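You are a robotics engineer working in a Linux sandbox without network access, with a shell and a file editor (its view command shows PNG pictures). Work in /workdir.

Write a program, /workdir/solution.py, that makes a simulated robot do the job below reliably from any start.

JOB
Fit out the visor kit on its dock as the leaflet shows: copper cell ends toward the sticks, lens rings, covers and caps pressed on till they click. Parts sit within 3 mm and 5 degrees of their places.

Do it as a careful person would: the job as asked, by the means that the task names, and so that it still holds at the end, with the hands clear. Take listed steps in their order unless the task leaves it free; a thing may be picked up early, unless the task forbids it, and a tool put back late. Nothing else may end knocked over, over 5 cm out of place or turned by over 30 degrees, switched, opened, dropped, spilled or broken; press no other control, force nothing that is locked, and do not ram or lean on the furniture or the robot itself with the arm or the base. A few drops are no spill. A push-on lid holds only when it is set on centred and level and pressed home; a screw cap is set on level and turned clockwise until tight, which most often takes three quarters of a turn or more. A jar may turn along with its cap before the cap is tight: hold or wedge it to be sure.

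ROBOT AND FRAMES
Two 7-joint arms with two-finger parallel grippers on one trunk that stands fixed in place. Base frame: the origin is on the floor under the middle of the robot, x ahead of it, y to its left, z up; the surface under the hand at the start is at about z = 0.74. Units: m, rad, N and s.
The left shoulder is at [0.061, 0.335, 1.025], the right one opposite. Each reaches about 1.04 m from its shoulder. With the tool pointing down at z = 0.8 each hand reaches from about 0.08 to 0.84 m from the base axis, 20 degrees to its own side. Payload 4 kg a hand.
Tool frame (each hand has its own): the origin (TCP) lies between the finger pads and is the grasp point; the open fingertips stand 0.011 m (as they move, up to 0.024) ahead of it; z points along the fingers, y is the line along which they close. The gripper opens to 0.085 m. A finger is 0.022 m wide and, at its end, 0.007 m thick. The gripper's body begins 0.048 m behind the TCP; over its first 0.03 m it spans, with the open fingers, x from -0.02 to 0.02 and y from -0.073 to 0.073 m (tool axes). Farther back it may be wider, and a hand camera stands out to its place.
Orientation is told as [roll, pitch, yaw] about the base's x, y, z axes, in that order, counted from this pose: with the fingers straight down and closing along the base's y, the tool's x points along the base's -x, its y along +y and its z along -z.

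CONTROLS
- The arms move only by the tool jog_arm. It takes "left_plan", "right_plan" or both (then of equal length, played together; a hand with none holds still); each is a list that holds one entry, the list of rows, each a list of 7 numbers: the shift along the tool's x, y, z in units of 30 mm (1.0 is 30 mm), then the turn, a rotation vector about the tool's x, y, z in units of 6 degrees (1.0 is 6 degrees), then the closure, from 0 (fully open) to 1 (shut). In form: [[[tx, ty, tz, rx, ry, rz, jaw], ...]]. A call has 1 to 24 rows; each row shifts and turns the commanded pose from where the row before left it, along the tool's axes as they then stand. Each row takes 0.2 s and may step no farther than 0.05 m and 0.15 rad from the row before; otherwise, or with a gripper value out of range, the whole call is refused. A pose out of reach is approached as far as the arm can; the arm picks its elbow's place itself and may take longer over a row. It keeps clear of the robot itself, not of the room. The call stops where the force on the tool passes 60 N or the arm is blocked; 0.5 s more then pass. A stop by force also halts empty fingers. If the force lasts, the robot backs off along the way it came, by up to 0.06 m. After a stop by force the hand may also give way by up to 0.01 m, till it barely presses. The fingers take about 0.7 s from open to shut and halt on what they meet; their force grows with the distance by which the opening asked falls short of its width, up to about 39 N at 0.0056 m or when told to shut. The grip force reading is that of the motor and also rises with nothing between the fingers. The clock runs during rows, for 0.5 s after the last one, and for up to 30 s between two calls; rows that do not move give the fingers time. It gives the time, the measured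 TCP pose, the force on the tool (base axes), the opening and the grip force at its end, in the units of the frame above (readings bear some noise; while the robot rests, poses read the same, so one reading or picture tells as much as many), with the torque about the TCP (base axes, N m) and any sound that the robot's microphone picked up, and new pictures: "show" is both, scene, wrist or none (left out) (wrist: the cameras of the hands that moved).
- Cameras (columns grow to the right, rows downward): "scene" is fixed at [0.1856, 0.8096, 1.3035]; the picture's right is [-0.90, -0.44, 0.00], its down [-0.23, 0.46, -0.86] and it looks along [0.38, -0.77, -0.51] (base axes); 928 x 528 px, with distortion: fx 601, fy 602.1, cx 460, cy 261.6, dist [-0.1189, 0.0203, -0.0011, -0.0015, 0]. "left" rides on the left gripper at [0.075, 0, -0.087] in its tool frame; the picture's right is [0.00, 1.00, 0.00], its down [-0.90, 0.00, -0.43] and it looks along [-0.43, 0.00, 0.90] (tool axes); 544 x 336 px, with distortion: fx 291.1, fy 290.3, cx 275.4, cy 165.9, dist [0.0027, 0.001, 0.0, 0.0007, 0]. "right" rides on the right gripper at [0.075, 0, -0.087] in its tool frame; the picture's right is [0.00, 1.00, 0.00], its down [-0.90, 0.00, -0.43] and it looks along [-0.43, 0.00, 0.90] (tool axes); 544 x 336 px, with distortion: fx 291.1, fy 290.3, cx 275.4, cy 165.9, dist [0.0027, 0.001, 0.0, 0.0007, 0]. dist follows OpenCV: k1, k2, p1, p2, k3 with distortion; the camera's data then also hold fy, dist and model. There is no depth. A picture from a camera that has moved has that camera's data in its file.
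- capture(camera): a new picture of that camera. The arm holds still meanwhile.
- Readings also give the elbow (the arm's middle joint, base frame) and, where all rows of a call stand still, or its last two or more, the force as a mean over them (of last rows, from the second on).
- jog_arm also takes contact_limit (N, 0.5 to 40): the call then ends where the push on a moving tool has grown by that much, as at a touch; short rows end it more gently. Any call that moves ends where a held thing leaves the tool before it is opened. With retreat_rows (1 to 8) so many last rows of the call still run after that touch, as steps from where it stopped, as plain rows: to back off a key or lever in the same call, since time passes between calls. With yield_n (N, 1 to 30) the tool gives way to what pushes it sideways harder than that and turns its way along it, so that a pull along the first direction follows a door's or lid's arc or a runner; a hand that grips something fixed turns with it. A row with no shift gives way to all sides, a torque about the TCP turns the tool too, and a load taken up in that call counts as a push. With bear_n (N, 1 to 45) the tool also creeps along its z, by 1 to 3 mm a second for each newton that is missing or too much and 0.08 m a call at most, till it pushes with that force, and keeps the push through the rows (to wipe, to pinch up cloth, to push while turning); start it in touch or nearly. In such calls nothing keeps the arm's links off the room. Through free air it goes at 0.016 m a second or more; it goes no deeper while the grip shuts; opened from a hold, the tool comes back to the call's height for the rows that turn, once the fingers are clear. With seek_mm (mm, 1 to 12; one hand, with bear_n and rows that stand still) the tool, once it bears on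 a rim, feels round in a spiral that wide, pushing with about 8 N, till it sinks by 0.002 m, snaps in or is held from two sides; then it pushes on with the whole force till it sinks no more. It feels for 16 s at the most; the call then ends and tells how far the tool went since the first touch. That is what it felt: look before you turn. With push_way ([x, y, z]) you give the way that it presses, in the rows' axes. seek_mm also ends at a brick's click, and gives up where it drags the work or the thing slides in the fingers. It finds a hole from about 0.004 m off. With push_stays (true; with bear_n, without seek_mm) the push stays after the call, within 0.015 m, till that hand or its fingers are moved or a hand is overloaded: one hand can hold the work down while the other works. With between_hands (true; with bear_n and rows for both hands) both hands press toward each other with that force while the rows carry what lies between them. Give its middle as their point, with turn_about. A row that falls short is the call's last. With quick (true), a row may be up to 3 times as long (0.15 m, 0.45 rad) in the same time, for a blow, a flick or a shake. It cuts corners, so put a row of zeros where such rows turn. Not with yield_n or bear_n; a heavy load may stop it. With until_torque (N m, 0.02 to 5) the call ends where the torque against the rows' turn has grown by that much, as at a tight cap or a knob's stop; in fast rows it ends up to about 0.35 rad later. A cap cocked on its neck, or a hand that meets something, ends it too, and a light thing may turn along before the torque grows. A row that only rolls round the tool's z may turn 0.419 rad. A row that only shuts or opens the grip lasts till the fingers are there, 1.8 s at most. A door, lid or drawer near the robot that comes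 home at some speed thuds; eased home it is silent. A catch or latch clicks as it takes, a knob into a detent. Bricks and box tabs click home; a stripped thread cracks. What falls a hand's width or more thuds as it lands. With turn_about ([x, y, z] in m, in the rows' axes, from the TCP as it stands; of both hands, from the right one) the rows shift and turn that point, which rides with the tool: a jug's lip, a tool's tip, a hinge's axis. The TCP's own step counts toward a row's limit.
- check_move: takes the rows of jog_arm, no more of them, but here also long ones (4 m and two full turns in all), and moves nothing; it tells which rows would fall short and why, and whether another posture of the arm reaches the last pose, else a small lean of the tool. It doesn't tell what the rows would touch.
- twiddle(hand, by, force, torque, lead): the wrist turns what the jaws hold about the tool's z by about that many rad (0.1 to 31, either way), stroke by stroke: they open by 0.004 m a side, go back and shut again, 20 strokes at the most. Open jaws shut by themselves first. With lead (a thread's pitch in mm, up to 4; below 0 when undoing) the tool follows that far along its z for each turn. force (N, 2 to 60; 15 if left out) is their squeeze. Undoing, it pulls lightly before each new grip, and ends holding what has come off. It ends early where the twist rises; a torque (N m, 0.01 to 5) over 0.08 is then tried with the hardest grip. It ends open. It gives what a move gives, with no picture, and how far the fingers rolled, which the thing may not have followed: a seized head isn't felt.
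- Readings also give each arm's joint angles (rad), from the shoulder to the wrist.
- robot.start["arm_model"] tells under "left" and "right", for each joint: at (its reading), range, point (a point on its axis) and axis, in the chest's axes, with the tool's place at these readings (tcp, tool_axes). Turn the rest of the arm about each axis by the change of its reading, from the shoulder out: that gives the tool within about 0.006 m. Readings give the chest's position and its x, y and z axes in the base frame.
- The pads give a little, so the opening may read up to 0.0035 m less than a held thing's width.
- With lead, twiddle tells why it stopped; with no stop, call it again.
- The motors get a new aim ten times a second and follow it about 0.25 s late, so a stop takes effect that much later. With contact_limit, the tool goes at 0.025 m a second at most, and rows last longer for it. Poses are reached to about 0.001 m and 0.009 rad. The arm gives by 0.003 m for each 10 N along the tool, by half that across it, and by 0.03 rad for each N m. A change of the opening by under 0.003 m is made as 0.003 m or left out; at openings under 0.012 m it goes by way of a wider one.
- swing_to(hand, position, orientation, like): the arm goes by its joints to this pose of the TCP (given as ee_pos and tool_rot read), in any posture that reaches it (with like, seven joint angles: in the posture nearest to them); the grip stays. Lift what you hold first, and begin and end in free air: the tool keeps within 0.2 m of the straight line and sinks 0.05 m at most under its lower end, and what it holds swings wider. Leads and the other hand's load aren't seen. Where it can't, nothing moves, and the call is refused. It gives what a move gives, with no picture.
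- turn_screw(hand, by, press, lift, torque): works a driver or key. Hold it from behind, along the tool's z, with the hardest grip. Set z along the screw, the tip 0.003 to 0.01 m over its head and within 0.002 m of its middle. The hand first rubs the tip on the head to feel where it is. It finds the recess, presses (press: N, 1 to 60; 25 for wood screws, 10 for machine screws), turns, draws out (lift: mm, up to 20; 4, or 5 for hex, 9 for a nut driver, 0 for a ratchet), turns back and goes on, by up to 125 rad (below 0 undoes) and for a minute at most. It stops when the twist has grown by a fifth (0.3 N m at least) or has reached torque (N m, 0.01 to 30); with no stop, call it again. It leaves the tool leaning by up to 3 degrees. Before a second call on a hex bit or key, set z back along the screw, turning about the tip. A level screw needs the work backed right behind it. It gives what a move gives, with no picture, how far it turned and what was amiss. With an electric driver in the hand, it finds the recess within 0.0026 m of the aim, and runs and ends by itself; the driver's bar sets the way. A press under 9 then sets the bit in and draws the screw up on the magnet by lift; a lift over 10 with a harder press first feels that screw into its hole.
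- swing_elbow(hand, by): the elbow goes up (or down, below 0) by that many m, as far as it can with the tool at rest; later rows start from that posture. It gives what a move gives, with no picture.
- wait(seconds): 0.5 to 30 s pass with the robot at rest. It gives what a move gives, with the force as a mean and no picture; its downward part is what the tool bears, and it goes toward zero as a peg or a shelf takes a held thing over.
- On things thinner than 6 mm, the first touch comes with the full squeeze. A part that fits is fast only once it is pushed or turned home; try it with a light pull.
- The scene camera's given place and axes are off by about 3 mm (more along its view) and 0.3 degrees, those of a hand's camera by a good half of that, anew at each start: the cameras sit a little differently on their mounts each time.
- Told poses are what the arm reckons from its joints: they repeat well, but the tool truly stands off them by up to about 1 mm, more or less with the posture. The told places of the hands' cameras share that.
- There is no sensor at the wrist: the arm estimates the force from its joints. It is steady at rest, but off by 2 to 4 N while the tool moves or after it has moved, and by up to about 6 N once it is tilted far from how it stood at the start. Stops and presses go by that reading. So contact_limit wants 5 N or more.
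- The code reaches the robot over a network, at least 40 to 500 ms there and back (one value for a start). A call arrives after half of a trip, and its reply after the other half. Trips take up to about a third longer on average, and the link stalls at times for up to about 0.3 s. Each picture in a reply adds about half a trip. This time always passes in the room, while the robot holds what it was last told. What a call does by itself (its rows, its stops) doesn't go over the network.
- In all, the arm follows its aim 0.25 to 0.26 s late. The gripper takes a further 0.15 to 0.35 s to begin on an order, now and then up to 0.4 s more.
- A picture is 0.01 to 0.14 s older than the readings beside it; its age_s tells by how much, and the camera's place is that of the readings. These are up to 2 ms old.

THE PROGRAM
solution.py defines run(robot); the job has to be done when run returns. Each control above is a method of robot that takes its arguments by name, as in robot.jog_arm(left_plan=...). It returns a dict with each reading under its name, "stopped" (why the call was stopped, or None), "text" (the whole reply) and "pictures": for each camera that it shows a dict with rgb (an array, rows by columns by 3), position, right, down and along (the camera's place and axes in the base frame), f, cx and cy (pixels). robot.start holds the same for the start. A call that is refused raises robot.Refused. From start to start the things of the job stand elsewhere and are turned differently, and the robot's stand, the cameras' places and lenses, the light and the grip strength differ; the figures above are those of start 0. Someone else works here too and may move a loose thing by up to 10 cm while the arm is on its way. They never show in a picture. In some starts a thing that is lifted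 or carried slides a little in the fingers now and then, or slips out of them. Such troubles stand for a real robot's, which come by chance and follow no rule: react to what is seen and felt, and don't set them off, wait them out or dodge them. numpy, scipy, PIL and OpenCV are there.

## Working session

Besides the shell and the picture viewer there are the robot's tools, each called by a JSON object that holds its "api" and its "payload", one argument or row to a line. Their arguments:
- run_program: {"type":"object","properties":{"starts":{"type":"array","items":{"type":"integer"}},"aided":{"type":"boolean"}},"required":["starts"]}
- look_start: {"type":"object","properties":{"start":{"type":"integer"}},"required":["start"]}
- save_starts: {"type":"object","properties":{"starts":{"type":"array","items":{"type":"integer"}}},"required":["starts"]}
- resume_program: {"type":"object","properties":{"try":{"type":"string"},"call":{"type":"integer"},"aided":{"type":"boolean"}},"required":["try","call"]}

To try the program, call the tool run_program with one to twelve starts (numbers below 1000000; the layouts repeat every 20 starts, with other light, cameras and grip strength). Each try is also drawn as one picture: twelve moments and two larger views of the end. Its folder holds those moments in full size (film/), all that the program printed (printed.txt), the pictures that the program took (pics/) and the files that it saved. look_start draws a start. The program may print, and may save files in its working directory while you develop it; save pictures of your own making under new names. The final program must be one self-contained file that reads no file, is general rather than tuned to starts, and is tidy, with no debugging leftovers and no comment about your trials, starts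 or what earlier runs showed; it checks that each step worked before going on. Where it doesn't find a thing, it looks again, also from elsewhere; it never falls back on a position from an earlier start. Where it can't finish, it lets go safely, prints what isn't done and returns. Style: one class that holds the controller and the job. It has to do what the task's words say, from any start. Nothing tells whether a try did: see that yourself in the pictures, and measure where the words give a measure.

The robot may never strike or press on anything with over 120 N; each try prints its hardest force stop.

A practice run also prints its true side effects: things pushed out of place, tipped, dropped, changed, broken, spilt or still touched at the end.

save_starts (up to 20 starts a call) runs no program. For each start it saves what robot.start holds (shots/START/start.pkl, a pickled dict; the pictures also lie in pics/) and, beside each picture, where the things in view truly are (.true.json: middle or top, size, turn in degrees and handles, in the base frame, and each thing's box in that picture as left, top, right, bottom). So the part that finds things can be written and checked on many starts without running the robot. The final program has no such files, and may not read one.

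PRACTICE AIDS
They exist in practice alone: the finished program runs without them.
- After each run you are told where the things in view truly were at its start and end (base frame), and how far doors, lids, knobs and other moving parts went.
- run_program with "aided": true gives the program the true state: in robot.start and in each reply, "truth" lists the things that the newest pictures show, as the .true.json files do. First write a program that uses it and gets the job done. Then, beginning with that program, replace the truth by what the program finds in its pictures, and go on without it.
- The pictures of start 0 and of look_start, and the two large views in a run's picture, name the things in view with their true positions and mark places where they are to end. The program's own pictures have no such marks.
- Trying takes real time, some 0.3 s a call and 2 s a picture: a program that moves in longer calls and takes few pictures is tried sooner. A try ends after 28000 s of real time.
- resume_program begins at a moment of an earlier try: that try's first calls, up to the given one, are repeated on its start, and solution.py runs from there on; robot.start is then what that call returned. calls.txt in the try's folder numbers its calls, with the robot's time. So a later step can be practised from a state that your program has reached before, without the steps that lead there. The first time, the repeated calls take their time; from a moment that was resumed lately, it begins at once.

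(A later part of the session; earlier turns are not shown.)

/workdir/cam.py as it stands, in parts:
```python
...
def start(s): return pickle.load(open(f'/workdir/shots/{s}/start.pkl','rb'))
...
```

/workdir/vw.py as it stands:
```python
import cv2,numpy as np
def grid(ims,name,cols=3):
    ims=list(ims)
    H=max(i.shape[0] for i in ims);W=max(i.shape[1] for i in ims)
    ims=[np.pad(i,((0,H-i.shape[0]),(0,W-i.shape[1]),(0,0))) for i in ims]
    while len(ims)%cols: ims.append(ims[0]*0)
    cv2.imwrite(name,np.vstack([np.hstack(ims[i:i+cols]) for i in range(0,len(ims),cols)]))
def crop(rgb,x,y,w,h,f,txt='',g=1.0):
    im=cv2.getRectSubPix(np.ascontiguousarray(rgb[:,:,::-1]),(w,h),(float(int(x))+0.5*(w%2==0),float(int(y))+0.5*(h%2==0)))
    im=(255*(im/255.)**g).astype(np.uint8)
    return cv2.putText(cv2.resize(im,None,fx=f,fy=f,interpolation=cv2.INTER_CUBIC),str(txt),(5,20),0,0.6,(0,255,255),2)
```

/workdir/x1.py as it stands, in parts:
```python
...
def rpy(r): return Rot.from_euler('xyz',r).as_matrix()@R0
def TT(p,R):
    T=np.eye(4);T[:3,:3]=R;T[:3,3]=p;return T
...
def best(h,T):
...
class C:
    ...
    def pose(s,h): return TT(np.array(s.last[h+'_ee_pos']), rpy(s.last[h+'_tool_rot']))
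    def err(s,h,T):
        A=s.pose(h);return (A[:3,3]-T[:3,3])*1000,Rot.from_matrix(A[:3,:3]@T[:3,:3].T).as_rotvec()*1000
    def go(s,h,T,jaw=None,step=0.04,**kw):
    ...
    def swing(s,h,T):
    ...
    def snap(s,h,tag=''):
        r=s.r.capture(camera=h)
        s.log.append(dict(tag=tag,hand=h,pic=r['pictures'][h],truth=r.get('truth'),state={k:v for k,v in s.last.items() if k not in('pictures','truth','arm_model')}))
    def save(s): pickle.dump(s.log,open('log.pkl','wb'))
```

View /workdir/v/a.png

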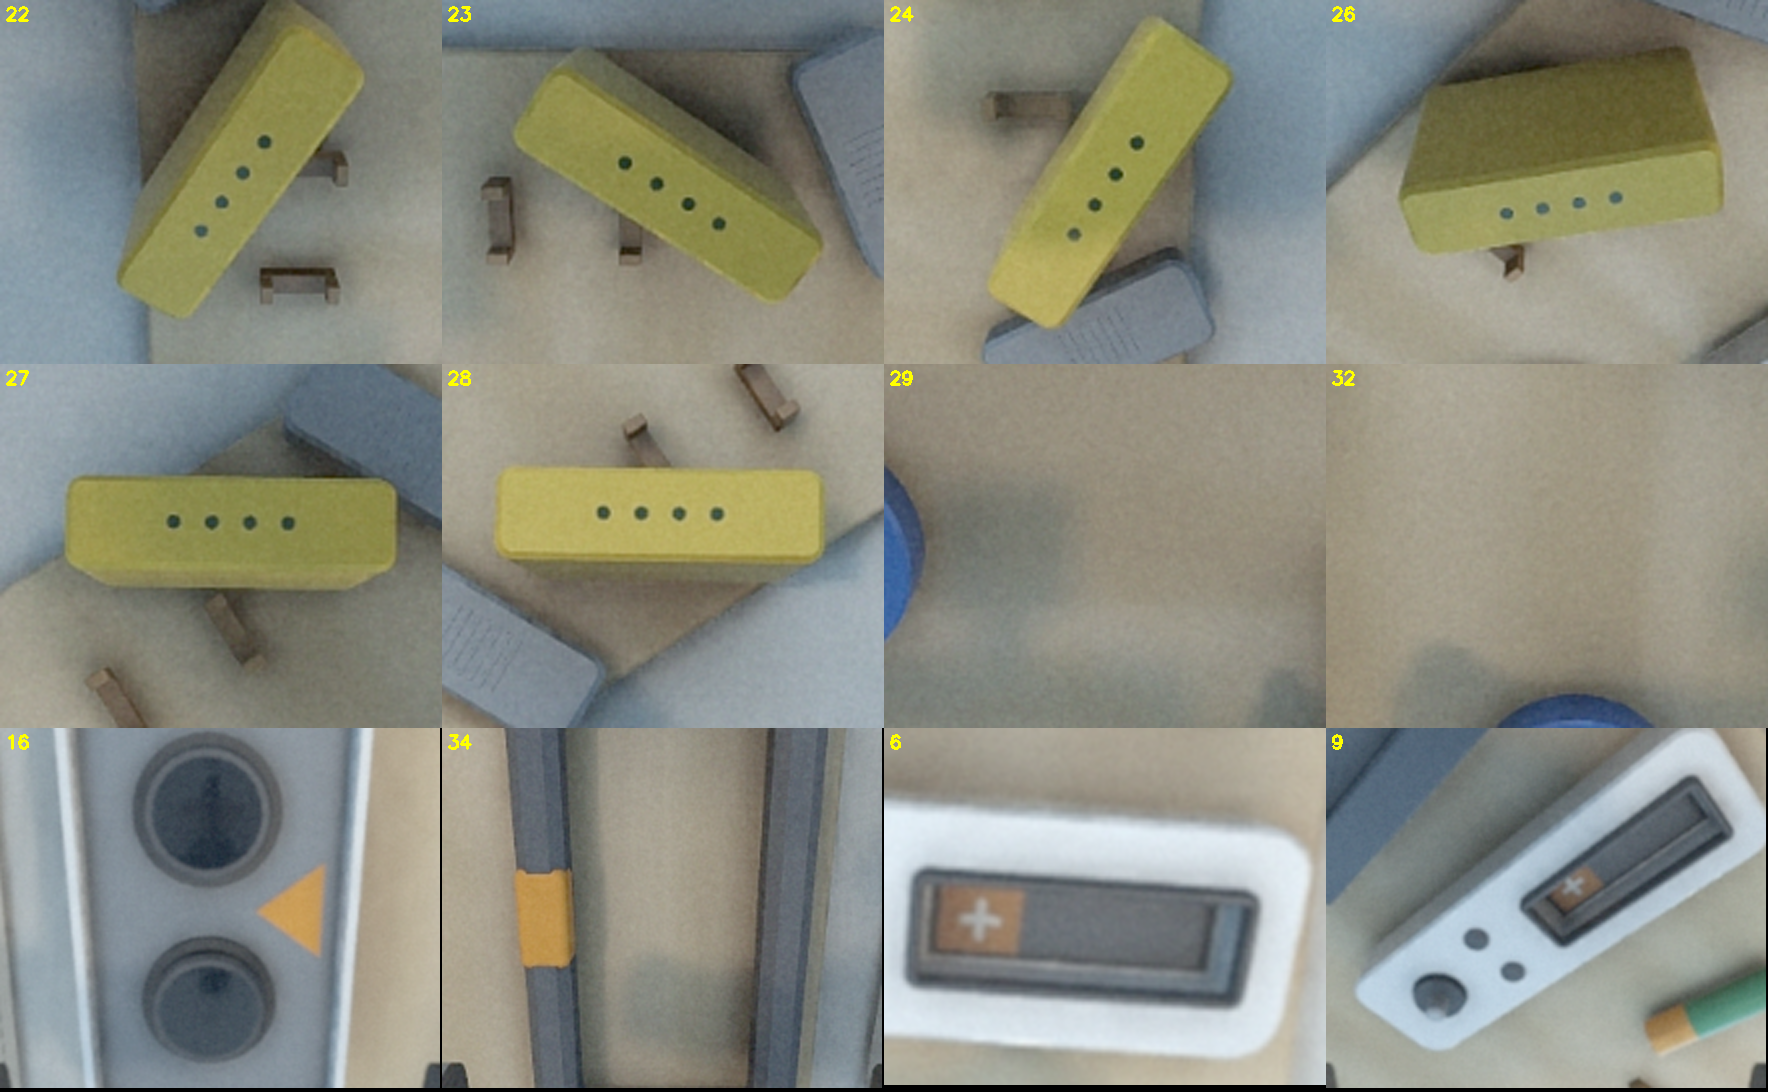

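```bash
cd /workdir
cat x1.py > solution.py; cat >> solution.py <<'E'
def run(robot):
    c=C(robot)
    tr=robot.start['truth']
    def f(n,side=0):
        t=robot.capture(camera='scene')['truth']
        t=[t for t in t+tr if t['name']==n and t['centre'][1]*side>=0][0]
        return np.array(t['centre']),np.radians(t['yaw'])
    Q=np.array([0.47,-0.06,0.98])
    al=np.array([0,-1.,0]);dn=np.array([0,0,1.]);z=0.9027*al-0.4302*dn;x=-0.4302*al-0.9027*dn
    RL=np.array([x,np.cross(z,x),z]).T
    TL=TT(Q-0.18*al-RL@[0.075,0,-0.087],RL)
    c.swing('left',TL)
    h='right'
    def wrap(y):
        y=(y-0.6)%np.pi+0.6
        return y
    def show(name,p,yaw,tipz,w,op,extra=0):
        c.jaw[h]=1-op/0.0853
        c.go(h,TT([p[0],p[1],0.93],rpy([0,0,yaw])))
        if name in('blue lens ring','stick cap','cell cover'):
            c.go(h,TT([p[0],p[1],0.82],rpy([0,0,yaw])))
            c.snap(h,name+' pre')
            p=f(name,-1)[0]
            c.go(h,TT([p[0],p[1],0.82],rpy([0,0,yaw])))
            c.snap(h,name+' pre')
        G=TT([p[0],p[1],tipz+0.023],rpy([0,0,yaw]))
        c.go(h,G,contact_limit=15)
        c.snap(h,name+' at')
        c.go(h,c.pose(h),jaw=1)
        U=G.copy();U[2,3]=0.95
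        c.go(h,U);c.snap(h,name+' held')
        A=TT(Q+[0,-extra,0.02],rpy([0,0,np.pi/2]))
        c.go(h,A);c.snap('left',name+' side')
        B=TT(Q+[0,-0.02-extra,0.005],Rot.from_rotvec([1.1,0,0]).as_matrix()@rpy([0,0,np.pi/2]))
        c.go(h,B);c.snap('left',name+' under')
        c.go(h,A)
        c.go(h,TT(Q+[0,-0.03-extra,0.02],rpy([0,0,np.pi/2+1.2])));c.snap('left',name+' side2')
        c.go(h,U);c.go(h,G,contact_limit=10);c.go(h,c.pose(h),jaw=1-op/0.0853);c.go(h,U)
    p,y=f('cell cover',-1);show('cell cover',p,wrap(y+np.pi/2),0.751,0.028,0.05)
    p,y=f('stick cap',-1);show('stick cap',p,1.57,0.753,0.028,0.035)
    p,y=f('blue lens ring',-1);show('blue lens ring',p,1.57,0.753,0.028,0.065)
    p,y=f('face pad',0);show('face pad',p+[-0.04,0,0],1.57,0.757,0.028,0.035,0.06)
    c.save()
E
```

```text
(no output)
```

{"api": "run_program", "payload": {
  "starts": [11],
  "aided": true
}}

```text
start 11: the program ran to its end; ended at 93 s after 88 calls; force stops 0; side effects: none; picture: runs/005_start11/film.png
truly, at the start (base frame, m): charging dock middle [0.572, 0.022, 0.761], turned -90.0 degrees; trial visor middle [0.732, 0.127, 0.777], turned -90.0 degrees; face pad middle [0.732, -0.088, 0.762], turned -90.0 degrees; power pack middle [0.746, -0.313, 0.773], turned -162.0 degrees; control wand middle [0.587, 0.241, 0.764], turned -97.0 degrees; battery cell middle [0.599, 0.32, 0.756], turned 46.0 degrees; control wand middle [0.483, -0.198, 0.764], turned 98.0 degrees; battery cell middle [0.623, -0.226, 0.756], turned -134.0 degrees; blue lens ring middle [0.718, -0.224, 0.756], turned 9.0 degrees; cell cover middle [0.486, 0.339, 0.754], turned 56.0 degrees; stick cap middle [0.734, 0.278, 0.756], turned -135.0 degrees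; red lens ring middle [0.777, 0.36, 0.756], turned -113.0 degrees; cell cover middle [0.508, -0.345, 0.755], turned 40.0 degrees; stick cap middle [0.574, -0.347, 0.756], turned 12.0 degrees; visor kit board middle [0.64, 0.022, 0.75], turned -90.0 degrees
truly, at the end (base frame, m): charging dock middle [0.572, 0.022, 0.761], turned -90.0 degrees; trial visor middle [0.732, 0.127, 0.777], turned -90.0 degrees; face pad middle [0.732, -0.088, 0.762], turned -90.0 degrees; power pack middle [0.746, -0.313, 0.773], turned -162.0 degrees; control wand middle [0.587, 0.241, 0.764], turned -97.0 degrees; battery cell middle [0.599, 0.32, 0.756], turned 46.0 degrees; control wand middle [0.483, -0.198, 0.764], turned 98.0 degrees; battery cell middle [0.623, -0.226, 0.756], turned -134.0 degrees; blue lens ring middle [0.718, -0.224, 0.756], turned 9.0 degrees; cell cover middle [0.486, 0.339, 0.754], turned 56.0 degrees; stick cap middle [0.734, 0.278, 0.756], turned -135.0 degrees; red lens ring middle [0.777, 0.36, 0.756], turned -113.0 degrees; cell cover middle [0.508, -0.345, 0.755], turned 40.0 degrees; stick cap middle [0.574, -0.347, 0.756], turned 12.0 degrees; visor kit board middle [0.64, 0.022, 0.75], turned -90.0 degrees
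17 -2.379  1.686  1.431  2.051  3.058] [0.8, -0.4, 3.4] 0.0 {'right hand out of reach, approached as far as the arm can': 'row 1 (row 1: joint 6, 7 at its end (1 is at the shoulder); short by 0.006 m and 0.07 rad)', "right joints allow a turn about the tool's z of": [6.283, 0.0], 'hardest press of base, trunk or arm so far': '80 N', 'stops so far': 5}
go right [ 0.47 -0.15  1.  ] 88.2 [ -4.4  47.6 -15.1] [  290.1454   169.1879 -1247.0635] None [-0.162  1.517 -2.379  1.691  1.428  2.051  3.054] [1.0, -0.4, 2.7] 0.0 {'right hand out of reach, approached as far as the arm can': 'row 1 (row 1: joint 6, 7 at its end (1 is at the shoulder); short by 0.005 m and 0.122 rad)', "right joints allow a turn about the tool's z of": [6.283, 0.0], 'hardest press of base, trunk or arm so far': '80 N', 'stops so far': 5}
go right [ 0.692 -0.088  0.95 ] 89.6 [-225.7  -13.5   34.2] [313.5187 -22.766  -56.7444] None [-0.161  1.518 -2.377  1.689  1.431  2.049  3.056] [0.5, -0.2, 3.3] 0.0 {'right hand out of reach, approached as far as the arm can': 'row 1 (row 1: joint 6, 7 at its end (1 is at the shoulder); short by 0.037 m and 0.052 rad)', "right joints allow a turn about the tool's z of": [6.283, 0.0], 'hardest press of base, trunk or arm so far': '80 N', 'stops so far': 5}
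go right [ 0.692 -0.088  0.78 ] 90.6 [-224.   -13.5  201.9] [299.5223 -22.3799 -56.686 ] None [-0.157  1.517 -2.367  1.682  1.435  2.053  3.06 ] [1.4, -1.5, 3.6] 0.0 {'right hand out of reach, approached as far as the arm can': 'row 1 (row 1: joint 6, 7 at its end (1 is at the shoulder); short by 0.035 m and 0.035 rad)', "right joints allow a turn about the tool's z of": [6.283, 0.0], 'hardest press of base, trunk or arm so far': '80 N', 'stops so far': 5}
go right [ 0.468  -0.1015  0.9819] 92.1 [0.  0.  0.1] [ 1.9969 -0.1115 -0.    ] None [-0.157  1.517 -2.367  1.682  1.435  2.053  3.06 ] [1.3, -1.4, 3.6] 0.0348 {"right joints allow a turn about the tool's z of": [6.283, 0.0], 'hardest press of base, trunk or arm so far': '80 N', 'stops so far': 5}
go right [ 0.692 -0.088  0.95 ] 93.2 [-222.3  -13.2   31.7] [299.5223 -22.3799 -56.686 ] None [-0.157  1.517 -2.365  1.677  1.438  2.051  3.067] [0.7, -0.8, 3.4] 0.0348 {'right hand out of reach, approached as far as the arm can': 'row 1 (row 1: joint 6, 7 at its end (1 is at the shoulder); short by 0.037 m and 0.052 rad)', "right joints allow a turn about the tool's z of": [6.283, 0.0], 'hardest press of base, trunk or arm so far': '80 N', 'stops so far': 5}
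```

```bash
cd /workdir; cut -c1-200 runs/005*/printed.txt | sed 's/{"right joints.*//' | awk 'NR<30'; python3 - <<'E'
import pickle
from vw import *
L=pickle.load(open('runs/005_start11/log.pkl','rb'))
grid([crop(l['pic']['rgb'],272,168,400,336,1,str(i)+l['tag'],0.7) for i,l in enumerate(L)],'v/a.png',5)
E
```

```text
swing left [0.47   0.0092 1.0103] 10.3 [-0.2    -0.0001 -0.1751] [ 0.0629 -1.291  -4.4955] None [ 0.1007  0.533   0.      1.9262 -1.3508  1.169  -0.7501] [-0.0207  0.001  -0.024  -0.0032  0.0108 -0.00
go right [ 0.508 -0.345  0.93 ] 13.6 [-40.9  37.1 110.6] [   -1.75     -17.7396 -1592.8909] stopped in row 7 (right hand): the arm was blocked (upper arm on something outside); the commanded pose is n
go right [ 0.508 -0.345  0.82 ] 15.6 [-38.9  47.8 213.5] [   -1.4903   -23.1337 -1524.8673] stopped in row 2 (right hand): the arm was blocked (upper arm on something outside); the commanded pose is n
go right [ 0.508 -0.345  0.82 ] 17.6 [-37.4  45.3 205.4] [   -6.4472   -31.5528 -1457.7423] stopped in row 2 (right hand): the arm was blocked; the commanded pose is now the measured one [-0.74   0.80
go right [ 0.508 -0.345  0.774] 19.4 [-37.4  48.1 252.5] [   -8.0749   -58.6966 -1411.3652] stopped in row 1 (right hand): the arm was blocked (upper arm on something outside); the commanded pose is n
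go right [ 0.4706 -0.2969  1.0265] 21.5 [ 1.  -0.6  1.4] [-1.5131  1.3079  2.    ] None [-0.728  0.829 -1.681  1.604  0.878  1.641  3.061] [-1.6, 0.2, 1.7] 0.0 
go right [ 0.508 -0.345  0.95 ] 23.4 [-35.   59.   80.5] [   -9.5552   -78.169  -1389.9515] stopped in row 2 (right hand): the arm was blocked (upper arm on something outside); the commanded pose is n
go right [ 0.47 -0.06  1.  ] 25.7 [ -0.1 -42.8   5.4] [  -6.0402  -14.626  -139.7559] None [-0.082  1.243 -2.033  1.452  1.281  2.053  3.058] [-0.5, -1.9, 3.1] 0.0 {'right hand out of reach, approache
go right [ 0.47  -0.08   0.985] 28.0 [ -2.5 -12.    8.6] [-479.0464   34.5288  -61.6387] None [-0.148  1.726 -2.667  1.801  1.522  2.051  3.06 ] [0.3, -1.0, 3.5] 0.0 {'right hand out of reach, approac
go right [ 0.47 -0.06  1.  ] 29.8 [ -3.  -18.1  -3.8] [368.0431  -4.5881 -50.2903] None [-0.112  1.531 -2.426  1.653  1.456  2.049  3.058] [-0.6, -0.4, 2.8] 0.0 {'right hand out of reach, approached a
go right [ 0.47 -0.09  1.  ] 30.8 [-4.5 11.6 -4. ] [  328.8237   218.9582 -1235.7727] None [-0.112  1.532 -2.428  1.658  1.454  2.047  3.053] [-0.5, -0.3, 3.2] 0.0 {'right hand out of reach, approache
go right [ 0.508 -0.345  0.95 ] 32.2 [-43.  264.5  45.6] [ 354.037   118.6022 -730.9194] None [-0.115  1.531 -2.424  1.663  1.452  2.051  3.06 ] [-0.4, 0.1, 4.5] 0.0 {'right hand out of reach, approac
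go right [ 0.508 -0.345  0.774] 33.2 [-44.  261.7 219.1] [ 354.037   118.6022 -730.9194] None [-0.122  1.536 -2.424  1.674  1.449  2.049  3.058] [0.8, 0.4, 4.8] 0.0 {'right hand out of reach, approach
go right [ 0.464  -0.0833  0.9931] 34.9 [0. 0. 0.] [0. 0. 0.] None [-0.122  1.536 -2.424  1.674  1.449  2.049  3.058] [0.8, 0.5, 4.7] 0.0496 
go right [ 0.508 -0.345  0.95 ] 35.9 [-44.8 259.5  43.1] [ 354.037   118.6022 -730.9194] None [-0.127  1.536 -2.426  1.677  1.445  2.051  3.056] [1.3, 0.4, 3.7] 0.0496 {'right hand out of reach, appro
go right [ 0.574 -0.347  0.93 ] 37.8 [-110.   258.2   62. ] [350.9099  -9.1031 -38.9497] None [-0.129  1.532 -2.419  1.674  1.442  2.058  3.06 ] [2.4, -0.7, 2.7] 0.0348 {'right hand out of reach, appr
go right [ 0.574 -0.347  0.82 ] 38.8 [-109.8  253.5  169. ] [345.7758 -15.7583 -39.1769] None [-0.14   1.536 -2.416  1.686  1.442  2.058  3.063] [2.5, 0.2, 1.0] 0.0348 {'right hand out of reach, appro
go right [ 0.574 -0.347  0.82 ] 40.6 [-109.4  248.8  164.8] [338.8793 -10.3863 -47.8784] None [-0.148  1.543 -2.41   1.691  1.44   2.059  3.058] [0.5, 0.5, 2.9] 0.0348 {'right hand out of reach, appro
go right [ 0.574 -0.347  0.776] 42.3 [-107.8  242.1  203.6] [332.6561 -18.3369 -55.9889] None [-0.164  1.55  -2.405  1.709  1.443  2.059  3.056] [0.7, 0.9, 3.1] 0.0348 {'right hand out of reach, appro
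go right [ 0.4662 -0.1049  0.9796] 44.3 [0.  0.1 0.1] [0. 0. 0.] None [-0.164  1.548 -2.405  1.707  1.443  2.059  3.056] [0.7, 0.9, 3.2] 0.0 
go right [ 0.574 -0.347  0.95 ] 45.3 [-107.5  239.6   29.2] [329.6568 -18.2535 -55.9846] None [-0.176  1.543 -2.393  1.709  1.435  2.049  3.06 ] [0.3, 0.5, 3.1] 0.0 {'right hand out of reach, approach
go right [ 0.47 -0.06  1.  ] 46.7 [ -4.4 -39.6 -17.5] [275.7264 -15.6749 -49.7278] None [-0.15   1.496 -2.339  1.667  1.417  2.047  3.063] [2.0, -0.4, 2.1] 0.0 {'right hand out of reach, approached as
go right [ 0.47  -0.08   0.985] 48.4 [ -4.7 -15.5  -2.2] [-624.7238   21.0211  -50.3666] None [-0.161  1.642 -2.527  1.759  1.484  2.049  3.06 ] [1.9, -0.9, 3.8] 0.0 {'right hand out of reach, approac
go right [ 0.47 -0.06  1.  ] 50.0 [ -5.3 -26.1 -12.9] [348.9868  -5.6631 -43.0018] None [-0.127  1.539 -2.41   1.676  1.449  2.049  3.06 ] [1.8, -0.2, 2.6] 0.0 {'right hand out of reach, approached as
go right [ 0.47 -0.09  1.  ] 51.0 [ -6.5   4.  -13.1] [  311.4604   199.7202 -1224.3875] None [-0.126  1.538 -2.407  1.681  1.447  2.051  3.061] [2.3, 0.6, 2.5] 0.0 {'right hand out of reach, approach
go right [ 0.574 -0.347  0.95 ] 52.5 [-109.5  257.1   36.8] [346.8831 -10.4816 -36.332 ] None [-0.136  1.539 -2.41   1.681  1.443  2.051  3.067] [0.0, 0.1, 3.7] 0.0 {'right hand out of reach, approach
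go right [ 0.574 -0.347  0.776] 53.6 [-108.9  250.6  204.3] [334.8452 -11.766  -45.2483] None [-0.148  1.546 -2.4    1.695  1.445  2.053  3.061] [-1.3, -0.1, 3.3] 0.0 {'right hand out of reach, approa
go right [ 0.4651 -0.0964  0.9803] 55.2 [0.  0.1 0.1] [0. 0. 0.] None [-0.148  1.546 -2.4    1.693  1.445  2.054  3.063] [-1.5, 0.0, 3.2] 0.0348 
go right [ 0.574 -0.347  0.95 ] 56.2 [-108.7  245.8   30.3] [329.6604 -18.5845 -52.1859] None [-0.157  1.543 -2.398  1.705  1.442  2.056  3.054] [0.8, -0.5, 2.0] 0.0348 {'right hand out of reach, appr
```

View /workdir/v/a.png

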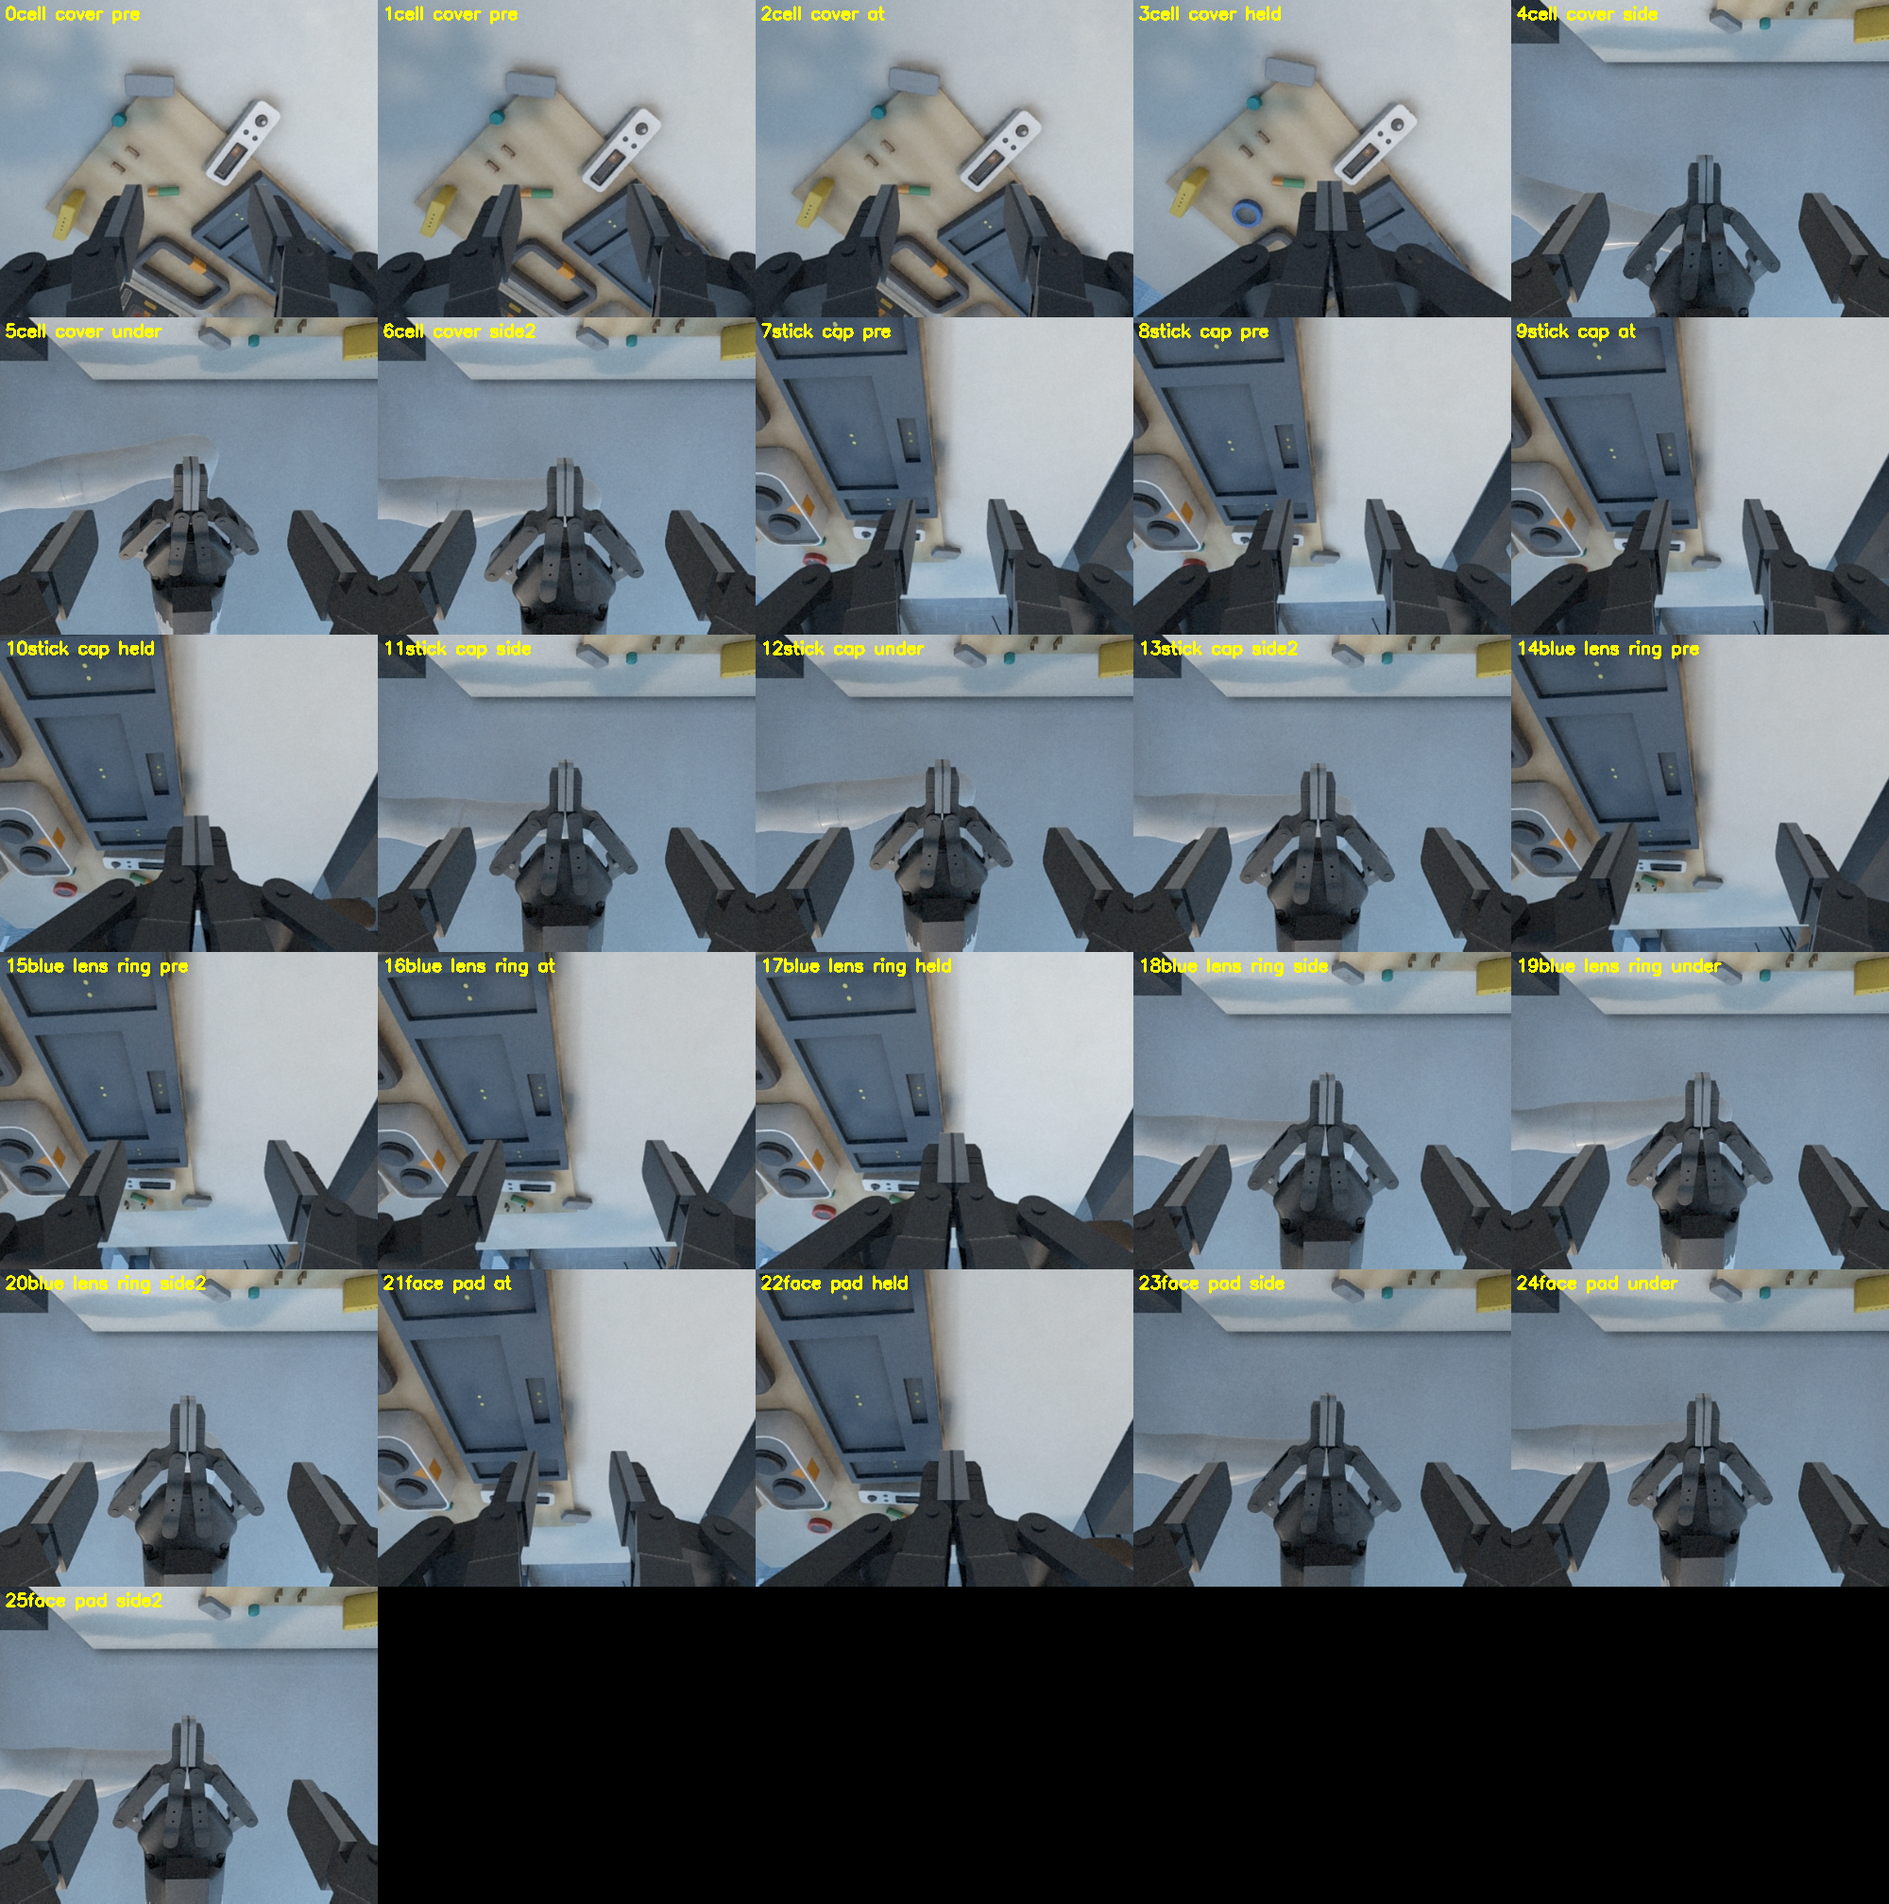

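```bash
cd /workdir
cat >> x1.py <<'E'
    def psi(s,h):
        sg=1 if h=='left' else -1
        S=np.array([0.06,0.33*sg,1.025]);T=s.pose(h);u=T[:3,3]-0.3095*T[:3,2]-S;u/=np.linalg.norm(u)
        v=np.array([0,0,1.])-u[2]*u;v/=np.linalg.norm(v);e=np.array(s.last[h+'_elbow'])-S
        return np.arctan2(e@np.cross(u,v),e@v)
    def move(s,h,T):
        q=best(h,T);sg=1 if h=='left' else -1
        if q is None: raise RuntimeError('no ik')
        A=s.pose(h);D=A[:3,:3].T@T[:3,:3]
        ax=np.cross([0,0,1],D[:,2]);sw=ax/max(np.linalg.norm(ax),1e-9)*np.arccos(np.clip(D[2,2],-1,1))
        tw=(Rot.from_rotvec(sw).inv()*Rot.from_matrix(D)).as_rotvec()[2]
        tw+=2*np.pi*np.round((sg*(q[6]-s.last[h+'_joint angles'][6])-tw)/2/np.pi)
        n=int(max(1,np.ceil(np.linalg.norm(T[:3,3]-A[:3,3])/0.04),np.ceil((abs(tw)+np.linalg.norm(sw))/0.14)))
        P=[TT(A[:3,3]+t*(T[:3,3]-A[:3,3]),A[:3,:3]@(Rot.from_rotvec(sw*t)*Rot.from_rotvec([0,0,tw*t])).as_matrix()) for t in np.linspace(0,1,n+1)]
        rows=[]
        for a,b in zip(P,P[1:]):
            d=np.linalg.inv(a)@b
            rows.append([*map(float,d[:3,3]/0.03),*map(float,Rot.from_matrix(d[:3,:3]).as_rotvec()/np.radians(6)),s.jaw[h]])
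        for i in range(0,n,12):
            s.last=s.r.jog_arm(**{h+'_plan':[rows[i:i+12]]})
            print('  mv',h,s.last['t'],round(s.psi(h),2),s.last[h+'_elbow'],np.array(s.last[h+'_joint angles']))
            if s.last['stopped'] or 'out of reach' in s.last['text']: s.save();raise RuntimeError(s.last['text'])
        print('move',h,T[:3,3],*s.err(h,T),q)
E
cat x1.py > solution.py; cat >> solution.py <<'E'
def run(robot):
    c=C(robot)
    tr=robot.start['truth']
    def f(n,side=0):
        t=robot.capture(camera='scene')['truth']
        t=[t for t in t+tr if t['name']==n and t['centre'][1]*side>=0][0]
        return np.array(t['centre']),np.radians(t['yaw'])
    Q=np.array([0.47,-0.10,0.98])
    al=np.array([0,-1.,0]);dn=np.array([0,0,1.]);z=0.9027*al-0.4302*dn;x=-0.4302*al-0.9027*dn
    RL=np.array([x,np.cross(z,x),z]).T
    TL=TT(Q-0.18*al-RL@[0.075,0,-0.087],RL)
    c.swing('left',TL)
    h='right'
    c.swing(h,TT([0.45,-0.25,1.0],rpy([0,0,1.57])))
    def show(name,p,yaw,tipz,w,op,extra=0):
        c.jaw[h]=1-op/0.0853
        c.move(h,TT([p[0],p[1],0.92],rpy([0,0,yaw])))
        if name in('blue lens ring','stick cap','cell cover'):
            c.go(h,TT([p[0],p[1],0.82],rpy([0,0,yaw])))
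            c.snap(h,name+' pre')
            p=f(name,-1)[0]
            c.go(h,TT([p[0],p[1],0.82],rpy([0,0,yaw])))
        G=TT([p[0],p[1],tipz+0.023],rpy([0,0,yaw]))
        c.go(h,G,contact_limit=15)
        c.go(h,c.pose(h),jaw=1)
        U=G.copy();U[2,3]=0.92
        c.go(h,U);c.snap(h,name+' held')
        A=TT(Q+[0,-extra,0.02],rpy([0,0,np.pi/2]))
        c.move(h,A);c.snap('left',name+' side')
        B=TT(Q+[0,-0.02-extra,0.005],Rot.from_rotvec([0.9,0,0]).as_matrix()@rpy([0,0,np.pi/2]))
        c.move(h,B);c.snap('left',name+' under')
        c.move(h,A)
        c.move(h,TT(Q+[0,-0.03-extra,0.02],rpy([0,0,np.pi/2+1.2])));c.snap('left',name+' side2')
        c.move(h,U);c.go(h,G,contact_limit=10);c.go(h,c.pose(h),jaw=1-op/0.0853);c.go(h,U)
    p,y=f('cell cover',-1);show('cell cover',p,y+np.pi/2,0.751,0.028,0.05)
    p,y=f('stick cap',-1);show('stick cap',p,1.57,0.753,0.028,0.035)
    p,y=f('blue lens ring',-1);show('blue lens ring',p,1.57,0.753,0.028,0.065)
    p,y=f('face pad',0);show('face pad',p+[-0.04,0,0],1.57,0.757,0.028,0.035,0.06)
    c.save()
E
```

```text
(no output)
```

{"api": "run_program", "payload": {
  "starts": [11],
  "aided": true
}}

```text
start 11: the program ran to its end; ended at 167 s after 82 calls; force stops 0; side effects: none; picture: runs/006_start11/film.png
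truly, at the start (base frame, m): charging dock middle [0.572, 0.022, 0.761], turned -90.0 degrees; trial visor middle [0.732, 0.127, 0.777], turned -90.0 degrees; face pad middle [0.732, -0.088, 0.762], turned -90.0 degrees; power pack middle [0.746, -0.313, 0.773], turned -162.0 degrees; control wand middle [0.587, 0.241, 0.764], turned -97.0 degrees; battery cell middle [0.599, 0.32, 0.756], turned 46.0 degrees; control wand middle [0.483, -0.198, 0.764], turned 98.0 degrees; battery cell middle [0.623, -0.226, 0.756], turned -134.0 degrees; blue lens ring middle [0.718, -0.224, 0.756], turned 9.0 degrees; cell cover middle [0.486, 0.339, 0.754], turned 56.0 degrees; stick cap middle [0.734, 0.278, 0.756], turned -135.0 degrees; red lens ring middle [0.777, 0.36, 0.756], turned -113.0 degrees; cell cover middle [0.508, -0.345, 0.755], turned 40.0 degrees; stick cap middle [0.574, -0.347, 0.756], turned 12.0 degrees; visor kit board middle [0.64, 0.022, 0.75], turned -90.0 degrees
truly, at the end (base frame, m): charging dock middle [0.572, 0.022, 0.761], turned -90.0 degrees; trial visor middle [0.732, 0.127, 0.777], turned -90.0 degrees; face pad middle [0.732, -0.089, 0.762], turned -90.0 degrees; power pack middle [0.746, -0.313, 0.773], turned -162.0 degrees; control wand middle [0.587, 0.241, 0.764], turned -97.0 degrees; battery cell middle [0.599, 0.32, 0.756], turned 46.0 degrees; control wand middle [0.483, -0.198, 0.764], turned 98.0 degrees; battery cell middle [0.623, -0.226, 0.756], turned -134.0 degrees; blue lens ring middle [0.719, -0.224, 0.756], turned 10.0 degrees; cell cover middle [0.486, 0.339, 0.754], turned 56.0 degrees; stick cap middle [0.734, 0.278, 0.756], turned -135.0 degrees; red lens ring middle [0.777, 0.36, 0.756], turned -113.0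 degrees; cell cover middle [0.509, -0.345, 0.755], turned 40.0 degrees; stick cap middle [0.575, -0.347, 0.756], turned 13.0 degrees; visor kit board middle [0.64, 0.022, 0.75], turned -90.0 degrees; visor kit leaflet middle [0.92, 0.046, 0.873], turned -90.0 degrees
[-0.1  1.2  0. ] [-0.0021  3.      3.    ] None [ 0.419  1.143  0.168  0.787 -0.164  1.223 -1.862] [0.2, -1.9, 3.7] 0.0351 {"right joints allow a turn about the tool's z of": [1.396, -5.236]}
go right [ 0.6919 -0.0868  0.78  ] 138.6 [-0.1 -0.1 -0.3] [ 7.0119 -6.988  -1.0245] None [ 0.419  1.136  0.166  0.805 -0.166  1.206 -1.859] [0.0, -2.1, 3.9] 0.0151 {"right joints allow a turn about the tool's z of": [1.396, -5.236]}
go right [ 0.692 -0.088  0.92 ] 141.0 [ 0.5 -0.1 -0.2] [-3.9734  7.0151 -6.014 ] None [ 0.408  1.051  0.185  0.538 -0.159  1.569 -1.892] [1.2, 0.0, 1.6] 0.0151 {"right joints allow a turn about the tool's z of": [1.222, -5.061]}
  mv right 144.4 -0.05 [0.1929, -0.2621, 1.418] [ 0.511  0.36   0.171  1.569 -0.063  1.216 -1.897]
move right [ 0.47 -0.16  1.  ] [ 0.4 -0.3 -0.1] [ 0.0032 -2.      3.2037] [ 0.3931  0.3618 -0.      1.5632  0.      1.2166 -1.9639]
  mv right 147.2 0.01 [0.2512, -0.375, 1.3972] [-0.204  0.483  0.026  1.862 -0.939  1.264 -0.812]
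move right [ 0.47  -0.18   0.985] [ 0.6 -0.2 -0.3] [-0.9888 -3.1136  3.2886] [-0.2218  0.4839 -0.      1.8623 -0.9345  1.2534 -0.8231]
  mv right 150.0 -0.05 [0.193, -0.2628, 1.4179] [ 0.504  0.36   0.166  1.567 -0.066  1.22  -1.897]
move right [ 0.47 -0.16  1.  ] [ 0.  -0.1  0. ] [2.9998 2.0003 0.2067] [ 0.3931  0.3618 -0.      1.5632  0.      1.2166 -1.9639]
  mv right 152.6 0.04 [0.1951, -0.2949, 1.4219] [ 0.29   0.339 -0.054  1.595  0.021  1.208 -0.724]
move right [ 0.47 -0.19  1.  ] [-0.3  0.   0.5] [-2.5921 -1.1319 -5.7983] [ 0.329   0.3383 -0.      1.5983  0.      1.205  -0.6998]
  mv right 156.4 -0.13 [0.3921, -0.1891, 1.2411] [ 0.417  1.028  0.218  0.585 -0.192  1.538 -1.864]
move right [ 0.692 -0.088  0.92 ] [-1.4  0.2  0.7] [7.     0.0154 6.    ] [ 0.3657  1.038   0.      0.5621 -0.      1.5415 -1.9373]
go right [ 0.692 -0.088  0.78 ] 163.6 [ 0.5  0.3 -0.4] [ 2.9987 -1.0039 -1.0015] None [ 0.433  1.14   0.211  0.801 -0.208  1.213 -1.843] [-0.1, 0.4, 4.6] 0.0148 {"right joints allow a turn about the tool's z of": [1.396, -5.236]}
go right [ 0.6925 -0.0877  0.7796] 165.0 [-0.2 -0.1 -0.9] [-4.9928  4.009   0.002 ] None [ 0.435  1.148  0.213  0.784 -0.206  1.229 -1.848] [1.0, 0.7, 3.3] 0.0348 {"right joints allow a turn about the tool's z of": [1.396, -5.236]}
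go right [ 0.692 -0.088  0.92 ] 166.6 [-0.9  0.   0.4] [-2.      0.0036 -2.    ] None [ 0.422  1.033  0.229  0.574 -0.194  1.546 -1.873] [0.9, 0.7, 1.5] 0.0348 {"right joints allow a turn about the tool's z of": [1.222, -5.236]}
```

```bash
cd /workdir; cut -c1-180 runs/006*/printed.txt | sed 's/{"right joints.*//' | awk 'NR<34'; python3 - <<'E'
import pickle
from vw import *
L=pickle.load(open('runs/006_start11/log.pkl','rb'))
grid([crop(l['pic']['rgb'],275,168,190 if 'pad' not in l['tag'] else 380,160 if 'pad' not in l['tag'] else 320,2 if 'pad' not in l['tag'] else 1,str(i)+l['tag'],0.7) for i,l in enumerate(L)],'v/a.png',5)
E
```

```text
swing left [ 0.47   -0.0308  1.0103] 10.3 [-0.3    -0.0001  0.0249] [ 2.0685  0.86   -4.0082] None [ 0.196   0.5425  0.      1.9065 -1.4146  1.1115 -0.7736] [-0.016   0.0005 -0.019
swing right [ 0.45 -0.25  1.  ] 23.6 [-0.3  0.   0.6] [-1.9954  2.0046 -3.002 ] None [ 0.2023  0.2605  0.      1.7091 -0.      1.172  -1.7739] [-0.0053  0.0015 -0.002  -0.0041  0.0
  mv right 26.1 0.06 [0.246, -0.3539, 1.4009] [-0.101  0.464 -0.089  1.691  0.04   0.988 -0.866]
move right [ 0.508 -0.345  0.92 ] [ 0.7 -0.2 -1. ] [5.7553 0.9362 7.0645] [-0.0335  0.4572  0.      1.6965 -0.      0.9879 -0.8392]
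go right [ 0.508 -0.345  0.82 ] 27.4 [ 0.2 -0.2  0. ] [-0.7676 -0.6409 -4.928 ] None [-0.077  0.62  -0.059  1.815  0.054  0.707 -0.892] [-1.4, 0.0, 4.8] 0.0505 
go right [ 0.508 -0.345  0.82 ] 29.3 [0.2 0.  0.6] [-1.0211 -3.4579 -4.925 ] None [-0.077  0.616 -0.059  1.817  0.054  0.707 -0.892] [-1.9, 0.3, 3.8] 0.0505 
go right [ 0.508 -0.345  0.774] 32.0 [-0.3  0.5 -0.2] [-0.2422 -2.818   3.074 ] None [-0.068  0.709 -0.049  1.847  0.059  0.586 -0.888] [-0.4, -0.3, 3.7] 0.0505 
go right [ 0.5077 -0.3445  0.7738] 33.6 [0.1 0.  0.1] [0. 0. 0.] None [-0.068  0.709 -0.049  1.847  0.059  0.586 -0.888] [-0.4, -0.3, 3.8] 0.0275 
go right [ 0.508 -0.345  0.92 ] 35.4 [ 0.6 -0.3  0.6] [-1.9342  2.2932  5.072 ] None [-0.073  0.461 -0.054  1.688  0.031  0.995 -0.86 ] [0.4, 0.2, 1.5] 0.0275 
  mv right 38.0 0.02 [0.2129, -0.25, 1.408] [ 0.515  0.424  0.009  1.468 -0.003  1.25  -2.084]
move right [ 0.47 -0.1   1.  ] [ 0.7  0.7 -0.3] [ 0.      0.     -6.7963] [ 0.5112  0.4208 -0.      1.4723 -0.      1.2485 -2.082 ]
  mv right 40.6 0.13 [0.248, -0.3819, 1.3981] [-0.241  0.485 -0.222  1.88  -0.939  1.087 -0.935]
move right [ 0.47  -0.12   0.985] [ 0.6 -0.3  0.3] [-1.0021  1.8649  4.5527] [-0.079   0.468  -0.      1.892  -1.0181  1.1618 -0.8715]
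  mv right 43.5 0.02 [0.212, -0.251, 1.4089] [ 0.513  0.419  0.01   1.477 -0.009  1.244 -2.068]
move right [ 0.47 -0.1   1.  ] [ 0.2 -0.1 -0.3] [ 5.0042 -1.9895  4.1987] [ 0.5112  0.4208 -0.      1.4723 -0.      1.2485 -2.082 ]
  mv right 46.1 0.13 [0.2181, -0.2871, 1.4129] [ 0.298  0.401 -0.223  1.517  0.094  1.236 -0.916]
move right [ 0.47 -0.13  1.  ] [-0.8 -0.6 -0.4] [-1.8612  0.732  -7.7963] [ 0.4538  0.3894  0.      1.5212 -0.      1.231  -0.8246]
  mv right 48.6 0.05 [0.2451, -0.3489, 1.402] [-0.075  0.459 -0.059  1.693  0.037  0.991 -0.867]
move right [ 0.508 -0.345  0.92 ] [0.5 0.4 0.5] [-3.462   1.0072  3.069 ] [-0.0335  0.4572  0.      1.6965 -0.      0.9879 -0.8392]
go right [ 0.508 -0.345  0.774] 55.2 [0.1 0.4 1.1] [-0.7651 -0.644   3.072 ] None [-0.056  0.705 -0.033  1.845  0.04   0.592 -0.871] [0.8, -0.9, 4.0] 0.0275 
go right [ 0.5081 -0.3446  0.7751] 56.6 [-0.1  0.  -1. ] [0. 0. 0.] None [-0.056  0.707 -0.033  1.845  0.042  0.59  -0.873] [1.7, -1.1, 0.9] 0.0496 
go right [ 0.508 -0.345  0.92 ] 58.4 [-0.3 -0.6  0.5] [ 4.3523  1.0283 -4.932 ] None [-0.087  0.459 -0.068  1.693  0.031  0.991 -0.869] [-0.3, 0.3, 0.5] 0.0496 
  mv right 60.6 -0.05 [0.296, -0.3261, 1.3731] [ 0.038  0.593  0.12   1.457 -0.075  1.096 -1.477]
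move right [ 0.574 -0.347  0.92 ] [0.3 0.6 0.1] [0. 0. 1.] [-0.0331  0.5927  0.      1.4557 -0.      1.0932 -1.5385]
go right [ 0.574 -0.347  0.82 ] 62.0 [ 0.  -0.5 -0.7] [ 0.0004 -2.      2.    ] None [ 0.031  0.728  0.113  1.578 -0.101  0.841 -1.449] [0.5, -0.6, 2.1] 0.0348 
go right [ 0.574 -0.347  0.82 ] 63.9 [ 0.3  0.  -0.3] [ 0.0004 -2.      2.    ] None [ 0.035  0.728  0.113  1.576 -0.101  0.843 -1.45 ] [-0.6, -1.4, 1.7] 0.0348 
go right [ 0.574 -0.347  0.776] 66.5 [-0.7 -0.2  0.8] [-4.9985  5.0015  0.9875] None [ 0.021  0.801  0.087  1.599 -0.084  0.752 -1.47 ] [-0.4, 0.3, 1.9] 0.0348 
go right [ 0.5733 -0.3472  0.7768] 68.0 [ 0.2 -0.3  0. ] [0. 0. 0.] None [ 0.021  0.801  0.089  1.597 -0.084  0.752 -1.468] [-0.4, 0.2, 1.8] 0.0168 
go right [ 0.574 -0.347  0.92 ] 69.8 [-0.5 -0.2  0.2] [0.0006 2.     1.    ] None [ 0.035  0.592  0.117  1.457 -0.073  1.098 -1.475] [0.9, -1.1, 1.7] 0.0168 
  mv right 72.4 -0.01 [0.21, -0.2419, 1.4082] [ 0.564  0.424  0.08   1.468 -0.033  1.255 -2.051]
move right [ 0.47 -0.1   1.  ] [1.1 0.8 0.2] [-3.     -0.0003  0.2037] [ 0.5112  0.4208 -0.      1.4723 -0.      1.2485 -2.082 ]
  mv right 75.0 0.11 [0.247, -0.3761, 1.3988] [-0.213  0.476 -0.176  1.895 -0.969  1.094 -0.906]
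move right [ 0.47  -0.12   0.985] [-0.3 -0.2  0. ] [ 4.0069 -4.3339 -2.2883] [-0.079   0.468  -0.      1.892  -1.0181  1.1618 -0.8715]
```

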